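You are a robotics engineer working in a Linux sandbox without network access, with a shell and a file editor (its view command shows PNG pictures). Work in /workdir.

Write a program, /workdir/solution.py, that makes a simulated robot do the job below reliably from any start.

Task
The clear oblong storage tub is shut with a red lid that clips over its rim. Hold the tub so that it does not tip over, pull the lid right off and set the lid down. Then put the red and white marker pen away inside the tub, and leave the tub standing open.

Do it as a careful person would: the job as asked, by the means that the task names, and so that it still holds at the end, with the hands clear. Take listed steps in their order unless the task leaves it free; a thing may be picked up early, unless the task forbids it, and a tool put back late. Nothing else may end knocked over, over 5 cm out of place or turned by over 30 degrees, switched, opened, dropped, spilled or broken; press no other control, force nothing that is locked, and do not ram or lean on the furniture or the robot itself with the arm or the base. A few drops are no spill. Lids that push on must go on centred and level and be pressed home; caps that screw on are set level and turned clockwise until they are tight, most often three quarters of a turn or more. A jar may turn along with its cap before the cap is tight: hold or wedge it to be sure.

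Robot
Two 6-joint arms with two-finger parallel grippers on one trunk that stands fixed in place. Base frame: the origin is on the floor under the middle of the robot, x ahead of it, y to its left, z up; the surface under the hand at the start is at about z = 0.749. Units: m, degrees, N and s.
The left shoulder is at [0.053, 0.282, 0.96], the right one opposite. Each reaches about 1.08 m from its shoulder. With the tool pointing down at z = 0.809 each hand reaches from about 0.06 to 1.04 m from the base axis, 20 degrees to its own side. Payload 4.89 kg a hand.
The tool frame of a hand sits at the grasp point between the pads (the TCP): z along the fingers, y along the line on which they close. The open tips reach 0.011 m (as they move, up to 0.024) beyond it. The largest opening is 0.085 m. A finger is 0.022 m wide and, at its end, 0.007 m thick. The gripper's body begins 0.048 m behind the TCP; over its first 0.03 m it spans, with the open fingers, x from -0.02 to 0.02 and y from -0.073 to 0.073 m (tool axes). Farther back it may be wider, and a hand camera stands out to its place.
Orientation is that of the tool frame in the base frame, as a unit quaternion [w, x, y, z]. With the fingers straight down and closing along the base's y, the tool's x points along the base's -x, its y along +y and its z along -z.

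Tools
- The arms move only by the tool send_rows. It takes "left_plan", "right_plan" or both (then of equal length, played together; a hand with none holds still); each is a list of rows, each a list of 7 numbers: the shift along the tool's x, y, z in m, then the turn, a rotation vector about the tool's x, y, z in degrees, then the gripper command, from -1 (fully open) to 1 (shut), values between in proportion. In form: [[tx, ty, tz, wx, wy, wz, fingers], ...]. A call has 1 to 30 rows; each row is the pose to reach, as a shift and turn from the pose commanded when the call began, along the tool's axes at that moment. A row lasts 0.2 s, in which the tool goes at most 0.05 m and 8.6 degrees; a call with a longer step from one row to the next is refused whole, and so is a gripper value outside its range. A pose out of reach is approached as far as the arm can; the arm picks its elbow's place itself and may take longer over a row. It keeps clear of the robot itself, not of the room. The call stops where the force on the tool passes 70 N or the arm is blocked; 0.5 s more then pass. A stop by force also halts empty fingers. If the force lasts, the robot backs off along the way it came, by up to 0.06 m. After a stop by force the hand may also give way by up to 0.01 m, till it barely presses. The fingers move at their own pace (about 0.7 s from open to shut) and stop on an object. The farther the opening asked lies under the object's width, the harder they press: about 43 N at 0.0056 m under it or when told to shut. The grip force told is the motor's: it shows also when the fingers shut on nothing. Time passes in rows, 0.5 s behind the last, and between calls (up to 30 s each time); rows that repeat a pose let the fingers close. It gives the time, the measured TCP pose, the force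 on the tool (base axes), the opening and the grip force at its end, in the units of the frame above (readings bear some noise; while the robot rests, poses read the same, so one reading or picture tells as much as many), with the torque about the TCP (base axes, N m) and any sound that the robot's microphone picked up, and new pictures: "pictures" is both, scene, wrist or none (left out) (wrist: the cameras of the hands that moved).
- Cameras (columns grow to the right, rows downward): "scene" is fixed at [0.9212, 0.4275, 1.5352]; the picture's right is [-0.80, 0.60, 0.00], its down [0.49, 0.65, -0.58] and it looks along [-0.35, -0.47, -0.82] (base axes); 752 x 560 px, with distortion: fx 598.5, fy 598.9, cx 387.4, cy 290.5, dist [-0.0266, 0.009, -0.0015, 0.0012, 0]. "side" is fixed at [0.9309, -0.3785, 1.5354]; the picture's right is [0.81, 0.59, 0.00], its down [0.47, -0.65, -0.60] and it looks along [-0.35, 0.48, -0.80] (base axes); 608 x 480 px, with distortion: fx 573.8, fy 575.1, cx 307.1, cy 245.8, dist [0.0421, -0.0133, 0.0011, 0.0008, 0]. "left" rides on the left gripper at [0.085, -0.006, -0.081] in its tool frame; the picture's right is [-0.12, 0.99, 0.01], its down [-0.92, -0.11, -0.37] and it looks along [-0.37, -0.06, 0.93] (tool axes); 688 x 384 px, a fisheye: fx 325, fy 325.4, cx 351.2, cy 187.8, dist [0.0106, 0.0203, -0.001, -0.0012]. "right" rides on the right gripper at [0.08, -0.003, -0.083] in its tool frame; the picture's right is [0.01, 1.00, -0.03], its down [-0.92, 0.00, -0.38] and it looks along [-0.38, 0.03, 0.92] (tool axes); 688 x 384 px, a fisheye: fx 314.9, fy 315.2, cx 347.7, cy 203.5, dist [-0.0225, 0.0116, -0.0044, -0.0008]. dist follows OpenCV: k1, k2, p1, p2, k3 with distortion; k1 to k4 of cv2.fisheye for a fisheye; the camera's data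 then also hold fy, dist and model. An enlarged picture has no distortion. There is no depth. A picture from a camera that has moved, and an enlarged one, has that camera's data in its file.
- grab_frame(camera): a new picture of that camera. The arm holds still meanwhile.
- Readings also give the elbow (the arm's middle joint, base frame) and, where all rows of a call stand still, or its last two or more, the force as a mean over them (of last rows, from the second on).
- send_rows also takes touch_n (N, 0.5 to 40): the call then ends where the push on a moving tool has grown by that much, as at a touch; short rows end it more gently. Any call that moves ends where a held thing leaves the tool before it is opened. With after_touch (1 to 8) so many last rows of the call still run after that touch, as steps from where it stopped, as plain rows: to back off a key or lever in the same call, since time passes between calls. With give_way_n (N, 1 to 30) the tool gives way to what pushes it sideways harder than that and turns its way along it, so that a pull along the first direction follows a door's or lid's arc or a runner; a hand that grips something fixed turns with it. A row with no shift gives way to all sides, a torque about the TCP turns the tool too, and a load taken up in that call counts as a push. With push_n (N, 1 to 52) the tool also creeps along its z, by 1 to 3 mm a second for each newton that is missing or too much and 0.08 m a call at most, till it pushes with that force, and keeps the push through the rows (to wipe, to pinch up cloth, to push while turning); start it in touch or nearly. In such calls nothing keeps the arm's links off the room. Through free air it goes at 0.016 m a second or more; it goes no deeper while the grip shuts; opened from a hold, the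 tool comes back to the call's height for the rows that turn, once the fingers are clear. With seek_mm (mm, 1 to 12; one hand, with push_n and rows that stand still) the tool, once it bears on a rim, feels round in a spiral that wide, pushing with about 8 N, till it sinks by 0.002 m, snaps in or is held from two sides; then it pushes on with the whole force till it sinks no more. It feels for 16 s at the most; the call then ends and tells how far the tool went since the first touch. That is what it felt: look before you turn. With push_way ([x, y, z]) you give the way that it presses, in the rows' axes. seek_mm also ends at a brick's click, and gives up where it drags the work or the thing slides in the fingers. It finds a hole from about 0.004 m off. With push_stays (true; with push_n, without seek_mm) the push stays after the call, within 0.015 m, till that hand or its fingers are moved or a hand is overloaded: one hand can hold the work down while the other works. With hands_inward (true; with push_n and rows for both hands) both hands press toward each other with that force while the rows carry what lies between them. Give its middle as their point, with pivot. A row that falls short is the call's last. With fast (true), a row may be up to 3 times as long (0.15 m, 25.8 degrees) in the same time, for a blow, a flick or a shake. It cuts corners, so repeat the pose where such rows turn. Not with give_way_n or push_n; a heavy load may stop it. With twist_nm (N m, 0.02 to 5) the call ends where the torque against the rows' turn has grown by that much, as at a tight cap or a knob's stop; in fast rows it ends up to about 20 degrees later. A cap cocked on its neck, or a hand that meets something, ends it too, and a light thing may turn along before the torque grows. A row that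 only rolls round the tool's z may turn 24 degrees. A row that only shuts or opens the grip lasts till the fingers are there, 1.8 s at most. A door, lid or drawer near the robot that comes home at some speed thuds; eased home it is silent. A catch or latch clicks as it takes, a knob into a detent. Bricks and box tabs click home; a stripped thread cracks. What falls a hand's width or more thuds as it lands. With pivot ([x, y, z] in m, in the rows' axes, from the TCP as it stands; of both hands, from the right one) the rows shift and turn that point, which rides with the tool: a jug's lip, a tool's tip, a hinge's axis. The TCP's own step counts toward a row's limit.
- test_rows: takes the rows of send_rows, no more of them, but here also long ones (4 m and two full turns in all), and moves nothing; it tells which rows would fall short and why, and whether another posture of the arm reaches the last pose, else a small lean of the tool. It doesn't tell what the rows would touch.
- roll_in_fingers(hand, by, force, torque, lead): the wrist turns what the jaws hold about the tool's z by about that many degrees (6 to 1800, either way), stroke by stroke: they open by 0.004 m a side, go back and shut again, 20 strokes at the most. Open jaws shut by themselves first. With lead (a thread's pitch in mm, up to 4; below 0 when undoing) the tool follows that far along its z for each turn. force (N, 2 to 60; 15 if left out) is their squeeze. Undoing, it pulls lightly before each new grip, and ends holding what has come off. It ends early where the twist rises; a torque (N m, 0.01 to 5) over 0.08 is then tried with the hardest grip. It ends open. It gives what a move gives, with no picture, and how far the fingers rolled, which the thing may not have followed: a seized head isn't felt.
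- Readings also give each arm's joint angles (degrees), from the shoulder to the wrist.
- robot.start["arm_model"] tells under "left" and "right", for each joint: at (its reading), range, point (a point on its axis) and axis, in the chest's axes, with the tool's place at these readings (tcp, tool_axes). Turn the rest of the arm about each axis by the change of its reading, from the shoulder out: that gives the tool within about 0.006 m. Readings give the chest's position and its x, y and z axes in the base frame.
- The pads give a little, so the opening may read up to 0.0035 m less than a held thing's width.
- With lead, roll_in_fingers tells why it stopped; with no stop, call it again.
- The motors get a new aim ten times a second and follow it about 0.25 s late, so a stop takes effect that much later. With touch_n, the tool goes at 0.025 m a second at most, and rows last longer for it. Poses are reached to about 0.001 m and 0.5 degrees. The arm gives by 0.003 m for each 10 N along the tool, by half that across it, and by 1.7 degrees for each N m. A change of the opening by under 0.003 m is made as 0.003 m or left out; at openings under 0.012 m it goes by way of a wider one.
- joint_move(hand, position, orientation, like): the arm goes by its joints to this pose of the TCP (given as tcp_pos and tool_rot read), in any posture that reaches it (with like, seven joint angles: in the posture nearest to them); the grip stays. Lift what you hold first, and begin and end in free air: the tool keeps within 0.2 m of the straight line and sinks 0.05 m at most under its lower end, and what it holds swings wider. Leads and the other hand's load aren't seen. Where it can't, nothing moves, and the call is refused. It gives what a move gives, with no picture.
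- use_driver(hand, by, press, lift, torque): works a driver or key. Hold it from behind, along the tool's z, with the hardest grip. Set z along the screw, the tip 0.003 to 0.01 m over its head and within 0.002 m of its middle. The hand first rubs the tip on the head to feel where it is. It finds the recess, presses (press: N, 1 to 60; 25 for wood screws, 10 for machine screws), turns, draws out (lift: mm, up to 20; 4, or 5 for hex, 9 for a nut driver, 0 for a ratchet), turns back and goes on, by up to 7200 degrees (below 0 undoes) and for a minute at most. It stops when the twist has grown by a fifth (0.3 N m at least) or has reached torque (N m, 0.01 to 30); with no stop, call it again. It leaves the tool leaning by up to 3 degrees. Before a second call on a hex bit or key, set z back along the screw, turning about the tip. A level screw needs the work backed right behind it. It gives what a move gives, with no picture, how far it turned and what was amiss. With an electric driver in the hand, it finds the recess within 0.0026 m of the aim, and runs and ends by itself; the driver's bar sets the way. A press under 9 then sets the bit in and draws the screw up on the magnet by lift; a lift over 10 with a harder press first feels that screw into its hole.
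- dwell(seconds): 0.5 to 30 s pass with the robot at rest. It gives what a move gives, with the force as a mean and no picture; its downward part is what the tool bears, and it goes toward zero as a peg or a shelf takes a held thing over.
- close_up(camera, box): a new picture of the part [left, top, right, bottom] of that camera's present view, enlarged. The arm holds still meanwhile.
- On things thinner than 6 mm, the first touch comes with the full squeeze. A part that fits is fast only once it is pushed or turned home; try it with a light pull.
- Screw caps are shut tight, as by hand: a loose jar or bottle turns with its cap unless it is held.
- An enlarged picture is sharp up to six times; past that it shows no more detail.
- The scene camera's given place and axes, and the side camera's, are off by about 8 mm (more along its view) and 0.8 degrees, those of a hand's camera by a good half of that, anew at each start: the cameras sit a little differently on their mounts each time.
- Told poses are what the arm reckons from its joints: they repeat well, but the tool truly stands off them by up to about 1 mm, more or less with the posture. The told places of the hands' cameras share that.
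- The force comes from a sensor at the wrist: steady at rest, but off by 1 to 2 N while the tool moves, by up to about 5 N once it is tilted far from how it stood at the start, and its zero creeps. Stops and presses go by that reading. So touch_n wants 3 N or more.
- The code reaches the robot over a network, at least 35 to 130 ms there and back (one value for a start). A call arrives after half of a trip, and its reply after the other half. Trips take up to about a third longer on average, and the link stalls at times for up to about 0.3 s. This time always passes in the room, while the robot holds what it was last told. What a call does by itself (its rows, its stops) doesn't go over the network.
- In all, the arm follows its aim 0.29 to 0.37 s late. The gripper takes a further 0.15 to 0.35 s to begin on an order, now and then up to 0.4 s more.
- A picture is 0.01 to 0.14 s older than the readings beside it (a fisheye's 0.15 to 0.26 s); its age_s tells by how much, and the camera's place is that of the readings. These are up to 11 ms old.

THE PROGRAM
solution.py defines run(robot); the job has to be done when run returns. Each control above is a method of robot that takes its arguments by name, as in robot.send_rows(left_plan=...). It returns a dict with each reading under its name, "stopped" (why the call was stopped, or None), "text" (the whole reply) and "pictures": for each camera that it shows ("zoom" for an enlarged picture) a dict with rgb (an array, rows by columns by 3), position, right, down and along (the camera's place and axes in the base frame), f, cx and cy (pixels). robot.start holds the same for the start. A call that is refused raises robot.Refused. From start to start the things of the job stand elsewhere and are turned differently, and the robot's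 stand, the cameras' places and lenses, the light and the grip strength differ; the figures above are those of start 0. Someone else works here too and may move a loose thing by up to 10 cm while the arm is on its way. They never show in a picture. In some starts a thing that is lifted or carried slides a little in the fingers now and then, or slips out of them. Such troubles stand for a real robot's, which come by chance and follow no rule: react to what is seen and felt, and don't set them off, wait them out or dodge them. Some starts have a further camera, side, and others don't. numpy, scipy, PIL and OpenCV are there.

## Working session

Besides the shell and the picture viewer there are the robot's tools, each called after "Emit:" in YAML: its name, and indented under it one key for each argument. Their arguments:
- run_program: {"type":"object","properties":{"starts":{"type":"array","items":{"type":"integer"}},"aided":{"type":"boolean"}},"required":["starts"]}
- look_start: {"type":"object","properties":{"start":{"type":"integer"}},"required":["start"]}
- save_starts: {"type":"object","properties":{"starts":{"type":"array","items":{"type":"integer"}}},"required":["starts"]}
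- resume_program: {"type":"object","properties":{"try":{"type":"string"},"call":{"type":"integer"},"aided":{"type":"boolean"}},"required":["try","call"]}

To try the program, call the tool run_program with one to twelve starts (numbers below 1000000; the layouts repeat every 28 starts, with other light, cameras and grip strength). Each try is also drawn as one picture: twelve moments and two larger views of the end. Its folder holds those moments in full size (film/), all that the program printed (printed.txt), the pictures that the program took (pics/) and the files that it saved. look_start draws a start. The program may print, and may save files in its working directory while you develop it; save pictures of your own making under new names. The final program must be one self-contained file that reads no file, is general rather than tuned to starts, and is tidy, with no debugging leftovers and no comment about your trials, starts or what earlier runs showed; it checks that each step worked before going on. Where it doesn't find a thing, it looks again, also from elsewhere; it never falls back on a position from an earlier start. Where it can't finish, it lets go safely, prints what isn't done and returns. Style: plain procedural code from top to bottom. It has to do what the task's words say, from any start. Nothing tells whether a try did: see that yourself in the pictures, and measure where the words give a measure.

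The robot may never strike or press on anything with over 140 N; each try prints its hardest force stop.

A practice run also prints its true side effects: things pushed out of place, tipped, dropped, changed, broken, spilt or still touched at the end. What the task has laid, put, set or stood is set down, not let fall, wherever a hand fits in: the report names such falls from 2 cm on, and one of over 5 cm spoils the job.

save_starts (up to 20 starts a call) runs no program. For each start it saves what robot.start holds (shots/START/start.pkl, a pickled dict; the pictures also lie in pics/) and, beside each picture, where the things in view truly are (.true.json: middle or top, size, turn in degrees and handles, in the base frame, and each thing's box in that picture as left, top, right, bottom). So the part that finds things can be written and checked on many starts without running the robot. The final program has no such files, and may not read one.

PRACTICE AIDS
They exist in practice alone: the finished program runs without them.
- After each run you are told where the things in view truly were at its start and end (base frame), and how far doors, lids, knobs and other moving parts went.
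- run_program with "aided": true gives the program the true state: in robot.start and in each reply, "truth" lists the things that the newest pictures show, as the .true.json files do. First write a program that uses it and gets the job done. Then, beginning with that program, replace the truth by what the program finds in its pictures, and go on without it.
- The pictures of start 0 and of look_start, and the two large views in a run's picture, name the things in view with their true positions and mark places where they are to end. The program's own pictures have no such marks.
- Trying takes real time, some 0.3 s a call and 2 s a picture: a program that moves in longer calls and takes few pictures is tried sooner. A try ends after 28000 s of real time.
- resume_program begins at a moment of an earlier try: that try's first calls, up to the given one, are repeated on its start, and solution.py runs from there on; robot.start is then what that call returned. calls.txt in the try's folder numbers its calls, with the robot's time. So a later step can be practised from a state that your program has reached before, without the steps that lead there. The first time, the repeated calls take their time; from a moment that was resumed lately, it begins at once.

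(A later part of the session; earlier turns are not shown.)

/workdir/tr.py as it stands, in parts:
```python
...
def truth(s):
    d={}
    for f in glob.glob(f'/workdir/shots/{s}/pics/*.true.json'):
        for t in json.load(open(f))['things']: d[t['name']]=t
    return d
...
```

```bash
cd /workdir && ls && ls src runs && cat src/a_head.py src/b_arm.py
```

```text
arm.py
cam.py
dev.py
kin.py
lib0.py
m0.png
m1.png
mont.py
pics
runs
shots
solution.py
src
start0
t.py
tr.py
runs:
002_start4
002_start5
002_start9
003_start5
004_start5
005_start3
006_start3
007_start3
008_start3
009_start3
010_start4
011_start4
012_start3
013_start0
013_start1
013_start2
013_start33
013_start36
013_start38
013_start41
013_start6
013_start7
013_start9

src:
a_head.py
b_arm.py
c_cam.py
d_lid.py
"""Open the clear storage tub, set its lid down and put the marker pen inside.

One hand (the holder) grips the tub's body from the end that faces the table's edge. The other
(the opener) clamps a long edge of the lid, peels it off and lays it on bare table. The holder
then lets go, fetches the pen and lowers it into the tub.

Poses are 4 x 4 matrices in the base frame; lengths are in metres and angles in degrees.
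"""
from itertools import product
from types import SimpleNamespace

import cv2
import numpy as np
from scipy import ndimage
from scipy.optimize import least_squares
from scipy.spatial.transform import Rotation

UP = np.array([0.0, 0.0, 1.0])
HANDS = ("left", "right")
ROUGH_TABLE_Z = 0.75

# Tub, lid and pen each have x along their length and z up. The tub's origin is the middle of its
# foot, the lid's the middle of its skirt's lower edge, the pen's its middle, with x toward the cap.
TUB_HALF, TUB_HEIGHT, TUB_CORNER = (0.081, 0.045), 0.061, 0.022
LID_HALF, LID_HEIGHT, LID_CORNER = (0.085, 0.049), 0.017, 0.026
LID_SEAT = 0.051        # height of the lid's origin on the shut tub
LID_FLAPS = 0.006       # its end flaps hang this far below the skirt
LID_RIM = 0.012         # width of its raised rim
PEN_HALF = (0.0675, 0.009)

FULLY_OPEN = 0.085
TIP = 0.0225            # nearly shut fingers reach this far beyond the TCP


class Setback(Exception):
    """A step has failed in a way that trying again did not mend."""


# ---------------------------------------------------------------- geometry

def unit(v):
    return v / np.linalg.norm(v, axis=-1, keepdims=True)


def level(v):
    return unit(v * [1.0, 1.0, 0.0])


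def heading(angle):
    angle = np.radians(angle)
    return np.stack([np.cos(angle), np.sin(angle), np.zeros_like(angle)], -1)


def bearing(v):
    return np.degrees(np.arctan2(v[1], v[0]))


def dipped(direction, angle):
    """A level direction, tipped downward by the angle."""
    return direction * np.cos(np.radians(angle)) - UP * np.sin(np.radians(angle))


def make_pose(place, axes):
    pose = np.eye(4)
    pose[:3, :3], pose[:3, 3] = axes, place
    return pose


def aimed(place, z, x):
    """The pose at a place with this z axis and its x axis as near to x as may be."""
    y = unit(np.cross(z, x))
    return make_pose(place, np.column_stack([np.cross(y, z), y, z]))


def shifted(pose, by):
    return make_pose(pose[:3, 3] + by, pose[:3, :3])


def turned(pose, pivot, axis, angle):
    turn = Rotation.from_rotvec(axis * angle, degrees=True).as_matrix()
    return make_pose(pivot + turn @ (pose[:3, 3] - pivot), turn @ pose[:3, :3])


def stepped(pose, step):
    """The pose after a shift (step[:3]) and a turn (step[3:]) in its own axes."""
    return pose @ make_pose(step[:3], Rotation.from_rotvec(step[3:], degrees=True).as_matrix())


def step_between(first, second):
    change = np.linalg.inv(first) @ second
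    return np.r_[change[:3, 3], Rotation.from_matrix(change[:3, :3]).as_rotvec(degrees=True)]


def gap(first, second):
    """Distance and angle between two poses."""
    step = step_between(first, second)
    return np.linalg.norm(step[:3]), np.linalg.norm(step[3:])


def way_between(first, second, stride, swing):
    """Evenly spaced poses that lead from the first to the second."""
    distance, angle = gap(first, second)
    count = int(max(distance / stride, angle / swing)) + 1
    step = step_between(first, second)
    return [stepped(first, step * (k + 1) / count) for k in range(count)]


def to_base(pose, points):
    return np.asarray(points) @ pose[:3, :3].T + pose[:3, 3]


def to_own(pose, points):
    return (np.asarray(points) - pose[:3, 3]) @ pose[:3, :3]


def rounded_oblong(half, corner, z, inset=0.0):
    """The corner points of an oblong with rounded corners, anticlockwise."""
    arcs = []
    for k, (sx, sy) in enumerate([(1, 1), (-1, 1), (-1, -1), (1, -1)]):
        centre = [sx * (half[0] - corner), sy * (half[1] - corner), z]
        arcs.append(centre + (corner - inset) * heading(90 * k + np.linspace(0, 90, 7)))
    return np.vstack(arcs)


def spaced(loop, count):
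    """Evenly spaced points on a closed line."""
    loop = np.vstack([loop, loop[:1]])
    run_length = np.r_[0, np.cumsum(np.linalg.norm(np.diff(loop, axis=0), axis=1))]
    marks = np.linspace(0, run_length[-1], count, endpoint=False)
    return np.column_stack([np.interp(marks, run_length, column) for column in loop.T])


def beyond(pose, half, points):
    """How far points lie outside an oblong footprint."""
    return np.linalg.norm(np.maximum(np.abs(to_own(pose, points)[..., :2]) - half, 0), axis=-1)


# ---------------------------------------------------------------- arms

def read_arm(start, hand):
    """Link lengths and joint limits of one arm."""
    model = start["arm_model"][hand]
    chest = np.array(start["chest axes"])
    points = start["chest position"] + np.array([*model["point"], model["tcp"]]) @ chest
    axes = np.array(model["axis"]) @ chest
    in_plane = points - np.outer(points @ axes[1], axes[1])
    return SimpleNamespace(
        base=points[0],
        offset=(points[5] - points[0]) @ axes[1],
        upper=np.linalg.norm(in_plane[3] - in_plane[1]),
        fore=np.linalg.norm(in_plane[4] - in_plane[3]),
        link=abs((points[7] - points[5]) @ axes[5]),
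        tool=abs((points[7] - points[5]) @ axes[6]),
        limits=np.array(model["range"]))


def posture(arm, pose, flip=1):
    """Joint angles and joint places for a tool pose, or None if it is out of easy reach.

    flip is 1 for the wrist as it hangs with the tool down, and -1 for the wrist turned over,
    which keeps the forearm above a tool that points outward.
    """
    side, x, z = np.sign(arm.offset), pose[:3, 0], pose[:3, 2]
    wrist = pose[:3, 3] - arm.tool * z
    away = wrist - arm.base
    if np.hypot(*away[:2]) < 1.5 * abs(arm.offset):
        return None
    pan = np.arctan2(away[1], away[0]) - np.arcsin(arm.offset / np.hypot(*away[:2]))
    ahead = heading(np.degrees(pan))
    across = np.cross(UP, ahead)
    link = flip * unit(np.cross(z, across))
    knuckle = wrist - arm.link * link
    cuff = knuckle - arm.offset * across
    out, rise = (cuff - arm.base) @ ahead, cuff[2] - arm.base[2]
    reach = np.hypot(out, rise)
    if not 0.15 < reach < arm.upper + arm.fore - 0.012:
        return None
    bend = np.arccos((reach ** 2 - arm.upper ** 2 - arm.fore ** 2) / (2 * arm.upper * arm.fore))
    lean = np.arctan2(out, rise) - np.arctan2(arm.fore * np.sin(bend), arm.upper + arm.fore * np.cos(bend))
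    joints = np.degrees([side * pan, lean, 0, bend, lean + bend + np.arctan2(link[2], link @ ahead),
                         flip * np.arccos(side * z @ across), side * np.arctan2(np.cross(x, link) @ z, -link @ x)])
    spare = np.minimum(joints - arm.limits[:, 0], arm.limits[:, 1] - joints)
    if np.delete(spare, 2).min() < 5:
        return None
    elbow = arm.base + arm.upper * (ahead * np.sin(lean) + UP * np.cos(lean))
    return SimpleNamespace(joints=joints, wrist=wrist, knuckle=knuckle, cuff=cuff, elbow=elbow)


def tool_pose(job, hand):
    axes = Rotation.from_quat(np.roll(job.now[hand + "_tool_rot"], -1)).as_matrix()
    return make_pose(job.now[hand + "_tcp_pos"], axes)


def opening(job, hand):
    return job.now[hand + "_width"]


def move(job, hand, *poses, stride=0.035, swing=8.0, **options):
    """Go straight from pose to pose and come to rest. Tells whether the way was finished."""
    way = [tool_pose(job, hand)]
    for pose in poses:
        way += way_between(way[-1], pose, stride, swing)
    way = way[1:] + [way[-1]] * 2
    fingers = 1 - 2 * job.jaws[hand] / FULLY_OPEN
    while way:
        here = tool_pose(job, hand)
        rows = [[*step_between(here, pose).tolist(), fingers] for pose in way[:30]]
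        job.now = job.robot.send_rows(**{hand + "_plan": rows}, **options)
        if job.now["stopped"]:
            return False
        way = way[30:]
    return True


def travel(job, hand, *poses, **options):
    """A move through free air, which has to arrive."""
    move(job, hand, *poses, **options)
    distance, angle = gap(tool_pose(job, hand), poses[-1])
    if distance > 0.015 or angle > 5:
        raise Setback(f"the {hand} hand did not get where it was sent")


def swing_to(job, hand, pose, flip):
    """Go by the joints to a pose in free air, in the given posture of the wrist."""
    goal = posture(job.arms[hand], pose, flip)
    if goal is None:
        raise Setback(f"a pose is out of the {hand} hand's reach")
    turn = np.roll(Rotation.from_matrix(pose[:3, :3]).as_quat(), 1)
    job.now = job.robot.joint_move(hand=hand, position=pose[:3, 3].tolist(), orientation=turn.tolist(),
                                   like=goal.joints.tolist())
    if job.now["stopped"]:
        raise Setback(f"the {hand} arm met something on its way")


def set_jaws(job, hand, width):
    job.jaws[hand] = width
    job.now = job.robot.send_rows(**{hand + "_plan": [[0, 0, 0, 0, 0, 0, 1 - 2 * width / FULLY_OPEN]] * 3})
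```

```bash
cd /workdir && cat src/c_cam.py src/d_lid.py && cat dev.py tr.py mont.py
```

```text
# ---------------------------------------------------------------- pictures

def make_view(picture, mount=np.zeros(6)):
    """A picture with its camera's pose, corrected by the error of the camera's mount."""
    colour = cv2.GaussianBlur(np.float32(picture["rgb"]), (0, 0), 0.7)
    r, g, b = np.moveaxis(colour, -1, 0)
    axes = np.column_stack([picture["right"], picture["down"], picture["along"]])
    told = make_pose(picture["position"], axes)
    return SimpleNamespace(lens=picture, told=told, pose=stepped(told, mount), colour=colour,
                           red=(r - g - np.abs(g - b)) / (r + g + b + 30), pale=np.log(colour.min(-1) + 20))


def take_view(job, camera):
    picture = job.robot.grab_frame(camera=camera)["pictures"][camera]
    return make_view(picture, job.mounts.get(camera, np.zeros(6)))


def project(view, points, pose=None):
    """Pixels of points of the base frame; NaN for points outside the lens's field."""
    x, y, z = np.moveaxis(to_own(view.pose if pose is None else pose, points), -1, 0)
    lens = view.lens
    k = lens.get("dist", np.zeros(5))
    radius = np.hypot(x, y) + 1e-12
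    angle = np.arctan2(radius, z)
    if lens.get("model") == "fisheye":
        gain = angle * np.polyval([k[3], k[2], k[1], k[0], 1], angle ** 2) / radius
        u, v = x * gain, y * gain
    else:
        x, y = x / np.maximum(z, 1e-3), y / np.maximum(z, 1e-3)
        square = x * x + y * y
        gain = np.polyval([k[4], k[1], k[0], 1], square)
        u = x * gain + 2 * k[2] * x * y + k[3] * (square + 2 * x * x)
        v = y * gain + 2 * k[3] * x * y + k[2] * (square + 2 * y * y)
    pixels = np.stack([lens["cx"] + lens["f"] * u, lens["cy"] + lens.get("fy", lens["f"]) * v], -1)
    return np.where(angle[..., None] < 1.0, pixels, np.nan)


def read_pixels(image, pixels):
    """The image's values at pixels; NaN outside it."""
    if image.ndim == 3:
        return np.stack([read_pixels(plane, pixels) for plane in np.moveaxis(image, -1, 0)], -1)
    columns, rows = np.moveaxis(np.nan_to_num(pixels, nan=-9.0), -1, 0)
    return ndimage.map_coordinates(image, [rows, columns], order=1, cval=np.nan)


def viewpoint(job, hand, target, distance, facing):
    """A tool pose from which the hand's camera looks down on the target, as steeply as the arm allows."""
    arm = job.arms[hand]
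    outward = level(target - arm.base)
    camera = job.cameras[hand]
    in_tool = camera[:3, 3] + distance * camera[:3, 2]
    for lean in range(0, 50, 5):
        axes = turned(aimed(target, -UP, -facing), target, np.cross(outward, UP), lean)
        pose = shifted(axes, -axes[:3, :3] @ in_tool)
        if posture(arm, pose) and posture(arm, shifted(pose, 0.02 * outward)):
            return pose
    return None


# ---------------------------------------------------------------- finding things

def table_grid(centre, reach, cell):
    """A level square grid of points round a centre."""
    marks = np.arange(-reach, reach, cell)
    return centre + np.stack([*np.meshgrid(marks, marks, indexing="ij"), np.zeros((len(marks),) * 2)], -1)


def red_spots(view, centre, reach, size):
    """The places in a level plane that are redder than their surroundings, reddest first."""
    grid = table_grid(centre, reach, 0.004)
    red = np.nan_to_num(read_pixels(view.red, project(view, grid)))
    spots = ndimage.gaussian_filter(red, size / 0.004) - ndimage.gaussian_filter(red, 2.5 * size / 0.004)
    peaks = (spots == ndimage.maximum_filter(spots, 5)) & (spots > 0.025)
    return grid[peaks][np.argsort(-spots[peaks])][:40]


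def climb(score, pose, steps, rounds=3):
    """Shift and turn a pose by ever smaller steps for as long as its score rises."""
    best = score(pose)
    moves = [sign * row for row in np.diag(steps) if row.any() for sign in (1, -1)]
    for scale in 0.5 ** np.arange(rounds):
        for _ in range(15):
            trials = [stepped(pose, scale * step) for step in moves]
            scores = [score(trial) for trial in trials]
            if max(scores) <= best:
                break
            best, pose = max(scores), trials[np.argmax(scores)]
    return best, pose


LID_BODY = np.vstack([rounded_oblong(LID_HALF, LID_CORNER, z, inset)
                      for z, inset in [(0, 0), (0.0125, 0), (LID_HEIGHT, 0.004)]])
LID_RINGS = np.array([spaced(rounded_oblong(LID_HALF, LID_CORNER, 0.01, inset), 40)
                      for inset in (-0.016, 0.006, 0.024)])


def lid_score(view, pose):
    """About 1 where an evenly red oblong of the lid's size lies in less red surroundings."""
    outside, inside, middle = read_pixels(view.red, project(view, to_base(pose, LID_RINGS)))
    contrast = np.nan_to_num(np.minimum(inside, middle) - np.maximum(outside, 0.03))
    return np.tanh(contrast / 0.07).mean()


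def spot_lids(view, centre, reach):
    """Rough level poses of what looks like the lid near a centre, with their scores."""
    found = []
    for spot in red_spots(view, centre + 0.01 * UP, reach, 0.035)[:4]:
        guesses = [aimed(spot - 0.01 * UP, UP, heading(angle)) for angle in range(0, 180, 15)]
        guess = max(guesses, key=lambda pose: lid_score(view, pose))
        found.append(climb(lambda pose: lid_score(view, pose), guess, [0.012, 0.012, 0, 0, 0, 8]))
    return [(score, pose) for score, pose in found if score > 0.45]


def lid_outline(view, pose, span):
    """Points of the lid's silhouette, their outward normals, and where the picture has that edge."""
    sight = aimed(view.pose[:3, 3], unit(pose[:3, 3] - view.pose[:3, 3]), view.pose[:3, 0])
    rays = to_own(sight, to_base(pose, LID_BODY))
    points = spaced(LID_BODY[cv2.convexHull(np.float32(rays[:, :2] / rays[:, 2:]), returnPoints=False)[:, 0]], 120)
    pixels = project(view, to_base(pose, points))
    along = unit(np.roll(pixels, -1, 0) - np.roll(pixels, 1, 0))
    normals = np.column_stack([along[:, 1], -along[:, 0]])
    offsets = np.arange(-span - 2, span + 2.1, 0.5)
    scan = pixels[:, None] + offsets[:, None] * normals[:, None]
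    red, colour = read_pixels(view.red, scan), read_pixels(view.colour, scan)
    fall = np.nan_to_num(red[:, :-8] - red[:, 8:])
    slope = np.nan_to_num(np.linalg.norm(colour[:, 3:-5] - colour[:, 5:-3], axis=-1))
    offsets = offsets[4:-4]
    weight = slope ** 2 * (np.abs(offsets - offsets[fall.argmax(1), None]) <= 2) + 1e-9
    edges = pixels + normals * (weight @ offsets / weight.sum(1))[:, None]
    on_flap = (np.abs(points[:, 0]) > LID_HALF[0] - 0.01) & (np.abs(points[:, 1]) < 0.028)
    keep = (fall.max(1) > 0.04) & ~on_flap
    return points[keep], normals[keep], edges[keep], np.count_nonzero(~on_flap)


def fit_lid(views, pose, free, mount=None):
    """Fit the lid's silhouette to views, changing the listed parts of its pose.

    With a mount error given, the views are of one hand camera and that error is fitted too.
    Returns the pose, the mount error and the share of the outline that fits in the worst view.
    """
    mount_spread = np.array([0.004, 0.004, 0.009, 0.45, 0.45, 0.7])
    pose_scale = np.array([0.004] * 3 + [1.0] * 3)[free]

    def unpack(values):
        step = np.zeros(6)
        step[free] = values[6:] * pose_scale
        return stepped(pose, step), None if mount is None else values[:6] * mount_spread

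    def misses(values):
        lid, error = unpack(values)
        cameras = [view.pose if error is None else stepped(view.told, error) for view in views]
        return [np.nan_to_num(((project(view, to_base(lid, points), camera) - edges) * normals).sum(1), nan=9.0)
                for view, camera, (points, normals, edges, _) in zip(views, cameras, outlines)]

    for span in (24, 12, 5, 3):
        outlines = [lid_outline(view, pose, span) for view in views]
        first = np.r_[np.zeros(6) if mount is None else mount / mount_spread, np.zeros(len(free))]
        values = least_squares(lambda v: np.r_[np.concatenate(misses(v)), v[:6], 0.01 * v[6:]], first,
                               loss="cauchy", f_scale=span / 4, max_nfev=25).x
        share = min(np.count_nonzero(np.abs(miss) < 1.5) / outline[3]
                    for miss, outline in zip(misses(values), outlines))
        pose, mount = unpack(values)
        if mount is not None:
            for view in views:
                view.pose = stepped(view.told, mount)
    return pose, mount, share


import glob,pickle,time,sys,json
exec(''.join(open(f).read() for f in sorted(glob.glob('/workdir/src/[a-y]_*.py'))))
np.set_printoptions(precision=4,suppress=True,linewidth=200)
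def logs():
    for f in sorted(glob.glob('/workdir/runs/013*/**/log.pkl',recursive=True)):
        log,st=pickle.load(open(f,'rb')); T={t['name']:t for t in st['truth']}
        yield f.split('/')[3],log,st,T
def tubpose(t): return aimed(np.array([*t['centre'][:2],(t['foot_top_z'][0]+t['centre'][2]-0.0303+t['foot_top_z'][1]-0.0606)/3]),UP,heading(t['yaw']))
def err(a,b):
    s=step_between(a,b if a[:3,0]@b[:3,0]>0 else stepped(b,np.array([0,0,0,0,0,180.]))); return np.r_[s[:3]*1000,s[5]].round(1)
import json,glob,pickle,sys
def truth(s):
    d={}
    for f in glob.glob(f'/workdir/shots/{s}/pics/*.true.json'):
        for t in json.load(open(f))['things']: d[t['name']]=t
    return d
if __name__=='__main__':
  import os
  for s in sorted(map(int,os.listdir('shots'))):
    d=truth(s); st=pickle.load(open(f'shots/{s}/start.pkl','rb'))
    print(s,list(st['pictures']),st['left_tcp_pos'],st['right_tcp_pos'], st['pictures']['scene']['position'])
    for n in d:
        if 'tub' in n or n=='lid' or 'marker' in n: print('   ',n,d[n]['centre'],d[n]['size'],d[n]['yaw'],d[n]['foot_top_z'])
import sys,cv2,numpy as np
out,cols,w=sys.argv[1],int(sys.argv[2]),int(sys.argv[3])
ims=[]
for f in sys.argv[4:]:
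    i=cv2.imread(f); i=cv2.resize(i,(w,int(i.shape[0]*w/i.shape[1])),interpolation=cv2.INTER_AREA if w<i.shape[1] else cv2.INTER_CUBIC)
    cv2.putText(i,f.replace('runs/','').replace('pics/',''),(3,12),0,0.42,(0,255,0),1); ims.append(i)
h=max(i.shape[0] for i in ims)
ims=[np.pad(i,((0,h-i.shape[0]),(0,0),(0,0))) for i in ims]
while len(ims)%cols: ims.append(ims[0]*0)
cv2.imwrite(out,np.vstack([np.hstack(ims[k:k+cols]) for k in range(0,len(ims),cols)]))
```

```bash
cd /workdir && sed -n '/^def run/,$p' solution.py; wc -l solution.py; cat lib0.py | head -150
```

```text
def run(robot):
    st=robot.start
    job=SimpleNamespace(robot=robot,now=st,arms={h:read_arm(st,h) for h in HANDS},jaws=dict.fromkeys(HANDS,FULLY_OPEN),mounts={})
    job.cameras={h:np.linalg.inv(tool_pose(job,h))@make_view(st['pictures'][h]).told for h in HANDS}
    import pickle
    log=[]
    def shot(cam,tag):
        r=robot.grab_frame(camera=cam); log.append((tag,r['pictures'][cam],r['truth'],tool_pose(job,cam)))
    T={t['name']:t for t in st['truth']}; t=T['trimmings tub']; z0=t['foot_top_z'][0]; c=np.array([*t['centre'][:2],z0]); a=heading(t['yaw'])
    pen=np.array(T['marker pen']['centre'])
    for roll in (80,0,-80):
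        travel(job,'left',viewpoint(job,'left',c+UP*0.06,0.28,heading(t['yaw']+roll))); shot('left','top')
    pre=aimed(c-a*0.125+UP*0.02,dipped(a,24),UP)
    swing_to(job,'left',shifted(pre,UP*0.16-a*0.1),-1)
    q=(c+pen)/2-np.cross(UP,a)*0.1
    travel(job,'right',viewpoint(job,'right',q,0.42,a)); shot('right','strip')
    travel(job,'left',shifted(pre,UP*0.06-a*0.02)); shot('left','pre')
    travel(job,'left',pre); shot('left','pre')
    pickle.dump((log,st),open('log.pkl','wb'))
317 solution.py
import numpy as np, cv2
from scipy.spatial.transform import Rotation as Rot
UP=np.array([0,0,1.0])
S={}
def begin(robot):
    S['robot']=robot; S['now']=robot.start
    S['grip']={h:(1.0 if robot.start[h+'_finger_force']>5 else cmd(robot.start[h+'_width'])) for h in('left','right')}
def pose(h):
    r=S['now']; w,x,y,z=r[h+'_tool_rot']
    return np.array(r[h+'_tcp_pos']),Rot.from_quat([x,y,z,w]).as_matrix()
def unit(v): v=np.array(v,float); return v/np.linalg.norm(v)
def heading(d): return np.array([np.cos(np.radians(d)),np.sin(np.radians(d)),0])
def frame(z,x):
    z=unit(z); x=unit(x-z*(x@z)); return np.column_stack([x,np.cross(z,x),z])
def cmd(w): return float(np.clip(1-2*w/0.085,-1,1))
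def show(tag=''):
    r=S['now']
    print(tag,'t',r['t'],'stop',r['stopped'])
    for h in('left','right'): print('    ',h,r[h+'_tcp_pos'],'F',r[h+'_force'],'T',r[h+'_torque'],'w',r[h+'_width'],r[h+'_finger_force'],r[h+'_joint angles'])
    for l in r['text'].split('\n'):
        if not l.startswith(('left_','right_','chest','t:','truth')): print('    |',l[:300])
def rows(h,p,R,step=0.04,turn=8):
    p0,R0=pose(h)
    d=R0.T@(p-p0); w=np.degrees(Rot.from_matrix(R0.T@R).as_rotvec())
    n=int(max(1,np.ceil(np.linalg.norm(d)/step),np.ceil(np.linalg.norm(w)/turn)))
    return [[*map(float,d*k/n),*map(float,w*k/n),S['grip'][h]] for k in range(1,n+1)]
def move(h,p,R=None,step=0.04,turn=8,**kw):
    if R is None: R=pose(h)[1]
    while True:
        rs=rows(h,np.array(p),R,step,turn)
        S['now']=S['robot'].send_rows(**{h+'_plan':rs[:30]},**kw)
        if len(rs)<=30 or S['now']['stopped']: return S['now']
def grip(h,w):
    S['grip'][h]=cmd(w)
    S['now']=S['robot'].send_rows(**{h+'_plan':[[0,0,0,0,0,0,S['grip'][h]]]*2})
def truth(name,r=None):
    for t in (r or S['robot'].start)['truth']:
        if t['name']==name: return t
def jmove(h,p,R,like):
    x,y,z,w=Rot.from_matrix(R).as_quat()
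    S['now']=S['robot'].joint_move(hand=h,position=[*map(float,p)],orientation=[float(w),float(x),float(y),float(z)],like=like)
def zoom(cam,c,r):
    p=CAMS[cam]; d=c-p['position']; z=d@p['along']
    u=p['cx']+p['f']*(d@p['right'])/z; v=p['cy']+p['f']*(d@p['down'])/z; r=r*p['f']/z
    H,W=p['rgb'].shape[:2]
    return S['robot'].close_up(camera=cam,box=[max(0,int(u-r)),max(0,int(v-r)),min(W,int(u+r)),min(H,int(v+r*.7))])
CAMS={}
def tell(r):
    print([(t['name'],t['centre'],t['yaw'],t['tilt']) for t in r['truth'] if t['name'] in('lid','trimmings tub')])
def brief(tag):
    r=S['now']; print(tag,r['left_tcp_pos'][2],r['left_force'],'R',r['right_tcp_pos'][2],r['right_force'],r['right_torque'],r['right_width'],r.get('heard'),r['stopped'])
def about(p,R,piv,ax,deg):
    Q=Rot.from_rotvec(unit(ax)*np.radians(deg)).as_matrix()
    return piv+Q@(p-piv),Q@R
def rel(h,p0,R0,ps,**kw):
    rs=[[*map(float,R0.T@(p-p0)),*map(float,np.degrees(Rot.from_matrix(R0.T@R).as_rotvec())),S['grip'][h]] for p,R in ps]
    S['now']=S['robot'].send_rows(**{h+'_plan':rs},**kw)
    return ps[-1]
def brief(tag):
    r=S['now']; print(tag,r['left_tcp_pos'][2],r['left_force'],'R',r['right_tcp_pos'][2],r['right_force'],r['right_torque'],r['right_width'],[l for l in r['text'].split('\n') if 'heard' in l],r['stopped'])
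```

```bash
cd /workdir && python tr.py && ls shots/0 shots/0/pics && python - <<'E'
from tr import *
for n,t in truth(0).items(): print(t)
E
```

```text
0 ['scene', 'right', 'left', 'side'] [0.6041, 0.2573, 1.0465] [0.6448, -0.1838, 1.0319] [0.9212 0.4275 1.5352]
    trimmings tub [0.837, 0.156, 0.779] [0.162, 0.09, 0.061] -57.0 [0.749, 0.81]
    marker pen [0.714, -0.175, 0.758] [0.135, 0.02, 0.018] 31.0 [0.749, 0.767]
    lid [0.837, 0.156, 0.808] [0.17, 0.098, 0.017] -57.0 [0.8, 0.817]
1 ['scene', 'right', 'left', 'side'] [0.5482, 0.2786, 1.0529] [0.5123, -0.2272, 1.1314] [0.9864 0.4677 1.452 ]
    trimmings tub [0.865, 0.086, 0.785] [0.162, 0.09, 0.061] -35.0 [0.755, 0.816]
    marker pen [0.646, -0.158, 0.764] [0.135, 0.02, 0.018] -141.0 [0.755, 0.773]
    lid [0.865, 0.086, 0.814] [0.17, 0.098, 0.017] -35.0 [0.806, 0.823]
2 ['scene', 'right', 'left', 'side'] [0.5267, 0.3332, 1.0778] [0.637, -0.14, 1.0605] [ 1.0339 -0.121   1.5668]
    trimmings tub [0.863, 0.267, 0.786] [0.162, 0.09, 0.061] -57.0 [0.756, 0.816]
    marker pen [0.773, 0.077, 0.765] [0.135, 0.02, 0.018] -112.0 [0.756, 0.774]
    lid [0.863, 0.267, 0.815] [0.17, 0.098, 0.017] -57.0 [0.807, 0.824]
3 ['scene', 'right', 'left', 'side'] [0.5504, 0.2811, 1.0481] [0.5509, -0.104, 1.0512] [1.2657 0.6283 1.6837]
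    trimmings tub [0.817, 0.216, 0.787] [0.162, 0.09, 0.061] -47.0 [0.757, 0.818]
    marker pen [0.529, -0.155, 0.766] [0.135, 0.02, 0.018] -80.0 [0.757, 0.775]
    lid [0.817, 0.216, 0.816] [0.17, 0.098, 0.017] -47.0 [0.808, 0.825]
4 ['scene', 'right', 'left', 'side'] [0.6187, 0.3626, 1.0712] [0.6109, -0.2829, 1.0639] [1.0048 0.9447 1.5607]
    trimmings tub [0.873, 0.081, 0.779] [0.162, 0.09, 0.061] -50.0 [0.749, 0.81]
    marker pen [0.754, -0.098, 0.758] [0.135, 0.02, 0.018] 5.0 [0.749, 0.767]
5 ['scene', 'right', 'left', 'side'] [0.6412, 0.3947, 1.1245] [0.5799, -0.1711, 1.0248] [0.1607 0.6045 1.3668]
    trimmings tub [0.851, 0.104, 0.776] [0.162, 0.09, 0.061] -55.0 [0.746, 0.806]
    marker pen [0.639, -0.099, 0.755] [0.135, 0.02, 0.018] -84.0 [0.746, 0.764]
    lid [0.851, 0.104, 0.805] [0.17, 0.098, 0.017] -55.0 [0.797, 0.813]
6 ['scene', 'right', 'left', 'side'] [0.6276, 0.3173, 1.0493] [0.6128, -0.2018, 1.0628] [ 1.0385 -0.0486  1.5599]
    trimmings tub [0.81, 0.124, 0.778] [0.162, 0.09, 0.061] -59.0 [0.748, 0.808]
    marker pen [0.545, -0.082, 0.757] [0.135, 0.02, 0.018] -164.0 [0.748, 0.766]
    lid [0.81, 0.124, 0.807] [0.17, 0.098, 0.017] -59.0 [0.799, 0.815]
7 ['scene', 'right', 'left', 'side'] [0.6774, 0.386, 1.0509] [0.5305, -0.1819, 1.0843] [1.2682 0.2674 1.4143]
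    trimmings tub [0.874, 0.157, 0.783] [0.162, 0.09, 0.061] -25.0 [0.753, 0.814]
    marker pen [0.784, -0.026, 0.762] [0.135, 0.02, 0.018] 140.0 [0.753, 0.771]
    lid [0.874, 0.157, 0.813] [0.17, 0.098, 0.017] -25.0 [0.804, 0.821]
8 ['scene', 'right', 'left', 'side'] [0.5842, 0.2645, 1.1117] [0.5476, -0.1197, 1.1039] [1.0259 0.4581 1.43  ]
    trimmings tub [0.849, 0.117, 0.79] [0.162, 0.09, 0.061] -48.0 [0.76, 0.82]
    marker pen [0.729, -0.038, 0.769] [0.135, 0.02, 0.018] -61.0 [0.76, 0.778]
    lid [0.849, 0.117, 0.819] [0.17, 0.098, 0.017] -48.0 [0.811, 0.827]
9 ['scene', 'right', 'left', 'side'] [0.4426, 0.54, 1.1057] [0.47, 0.0645, 1.1053] [ 0.6793 -0.1532  1.5054]
    trimmings tub [0.572, 0.601, 0.771] [0.162, 0.09, 0.061] -3.0 [0.741, 0.801]
    marker pen [0.584, 0.317, 0.75] [0.135, 0.02, 0.018] -7.0 [0.741, 0.759]
    lid [0.572, 0.601, 0.8] [0.17, 0.098, 0.017] -3.0 [0.792, 0.808]
10 ['scene', 'right', 'left', 'side'] [0.6179, 0.2083, 1.0563] [0.6311, -0.27, 1.1079] [ 1.085  -0.1645  1.5349]
    trimmings tub [0.868, 0.0, 0.786] [0.162, 0.09, 0.061] -50.0 [0.756, 0.816]
    marker pen [0.663, -0.193, 0.765] [0.135, 0.02, 0.018] 20.0 [0.756, 0.774]
    lid [0.868, 0.0, 0.815] [0.17, 0.098, 0.017] -50.0 [0.807, 0.823]
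11 ['scene', 'right', 'left', 'side'] [0.5435, 0.2932, 1.0883] [0.5313, -0.1789, 1.0872] [1.1988 0.2415 1.3667]
    trimmings tub [0.828, 0.121, 0.788] [0.162, 0.09, 0.061] -60.0 [0.757, 0.818]
    marker pen [0.584, -0.1, 0.766] [0.135, 0.02, 0.018] 72.0 [0.757, 0.775]
    lid [0.828, 0.121, 0.817] [0.17, 0.098, 0.017] -60.0 [0.808, 0.825]
12 ['scene', 'right', 'left', 'side'] [0.4949, 0.3809, 1.048] [0.588, -0.1175, 1.0658] [ 0.8987 -0.402   1.4813]
    trimmings tub [0.856, 0.216, 0.79] [0.162, 0.09, 0.061] -42.0 [0.76, 0.82]
    marker pen [0.597, -0.089, 0.769] [0.135, 0.02, 0.018] -130.0 [0.76, 0.778]
13 ['scene', 'right', 'left', 'side'] [0.5285, 0.1865, 1.131] [0.5066, -0.24, 1.0373] [1.0202 0.5171 1.3788]
    trimmings tub [0.856, 0.107, 0.779] [0.162, 0.09, 0.061] -45.0 [0.749, 0.81]
    marker pen [0.71, -0.228, 0.758] [0.135, 0.02, 0.018] 72.0 [0.749, 0.767]
shots/0:
pics
start.pkl

shots/0/pics:
000_left.json
000_left.png
000_left.true.json
000_right.json
000_right.png
000_right.true.json
000_scene.json
000_scene.png
000_scene.true.json
000_side.json
000_side.png
000_side.true.json
{'name': 'trimmings tub', 'centre': [0.837, 0.156, 0.779], 'size': [0.162, 0.09, 0.061], 'yaw': -57.0, 'tilt': 0, 'foot_top_z': [0.749, 0.81], 'box': [261, 258, 358, 309]}
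{'name': 'marker pen', 'centre': [0.714, -0.175, 0.758], 'size': [0.135, 0.02, 0.018], 'yaw': 31.0, 'tilt': 0, 'foot_top_z': [0.749, 0.767], 'box': [76, 202, 137, 270]}
{'name': 'small spray bottle trigger', 'centre': [0.765, -0.249, 0.929], 'handles': [[0.759, -0.245, 0.924]], 'moves': 'turns', 'axis': [-0.62, -0.78, 0.0], 'pivot': [0.768, -0.252, 0.952], 'now': -0.0, 'shut_open': [0.0, 20.0], 'box': [9, 302, 46, 347]}
{'name': 'small spray bottle', 'centre': [0.789, -0.268, 0.861], 'size': [0.099, 0.052, 0.225], 'yaw': -39.0, 'tilt': 0, 'foot_top_z': [0.749, 0.974], 'box': [-14, 241, 128, 407]}
{'name': 'box lid', 'centre': [0.877, -0.144, 0.838], 'size': [0.129, 0.129, 0.048], 'yaw': -152.0, 'tilt': 0, 'foot_top_z': [0.814, 0.863], 'box': [86, 290, 194, 387]}
{'name': 'gift box', 'centre': [0.877, -0.144, 0.794], 'size': [0.121, 0.121, 0.09], 'yaw': -152.0, 'tilt': 0, 'foot_top_z': [0.749, 0.839], 'box': [103, 270, 203, 351]}
{'name': 'lid', 'centre': [0.837, 0.156, 0.808], 'size': [0.17, 0.098, 0.017], 'yaw': -57.0, 'tilt': 0, 'foot_top_z': [0.8, 0.817], 'box': [257, 270, 368, 361]}
{'name': 'hand vacuum power button', 'centre': [0.529, -0.51, 0.901], 'handles': [[0.529, -0.51, 0.903]], 'moves': 'slides', 'axis': [-0.01, -0.01, -1.0], 'now': -0.0, 'shut_open': [0.0, 0.002]}
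{'name': 'hand vacuum', 'centre': [0.568, -0.439, 0.825], 'size': [0.381, 0.104, 0.154], 'yaw': -119.0, 'tilt': 1, 'foot_top_z': [0.745, 0.905], 'handles': [[0.508, -0.547, 0.887]], 'box': [-32, 119, 65, 237]}
{'name': 'kitchen scale tare button', 'centre': [0.731, -0.457, 0.768], 'handles': [[0.731, -0.457, 0.77]], 'moves': 'slides', 'axis': [0.0, 0.0, -1.0], 'now': -0.0, 'shut_open': [0.0, 0.002], 'box': [19, 246, 25, 254]}
{'name': 'gold sequin jar cap', 'centre': [1.007, -0.076, 0.822], 'size': [0.028, 0.028, 0.012], 'yaw': -118.0, 'tilt': 0, 'foot_top_z': [0.816, 0.828]}
{'name': 'sequin dish', 'centre': [0.947, -0.358, 0.772], 'size': [0.09, 0.088, 0.046], 'yaw': -163.0, 'tilt': 0, 'foot_top_z': [0.749, 0.795], 'box': [67, 309, 113, 360]}
{'name': 'kitchen scale', 'centre': [0.832, -0.477, 0.758], 'size': [0.17, 0.22, 0.018], 'yaw': -133.0, 'tilt': 0, 'foot_top_z': [0.749, 0.767], 'box': [10, 235, 73, 334]}
{'name': 'light green pom-pom', 'centre': [0.999, -0.239, 0.762], 'size': [0.009, 0.009, 0.009], 'yaw': -155.0, 'tilt': 0, 'foot_top_z': [0.757, 0.766]}
```

```bash
cd /workdir && ls runs/013_start0 runs/013_start0/pics && python mont.py m0.png 3 640 runs/013_start0/pics/*_left.png runs/013_start0/pics/*_right.png runs/013_start0/pics/*scene.png
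```

```text
runs/013_start0:
calls.txt
film
film.png
log.pkl
pics
printed.txt
solution.py

runs/013_start0/pics:
000_left.json
000_left.png
000_right.json
000_right.png
000_scene.json
000_scene.png
000_side.json
000_side.png
002_left.json
002_left.png
005_left.json
005_left.png
007_left.json
007_left.png
011_right.json
011_right.png
013_left.json
013_left.png
016_left.json
016_left.png
```

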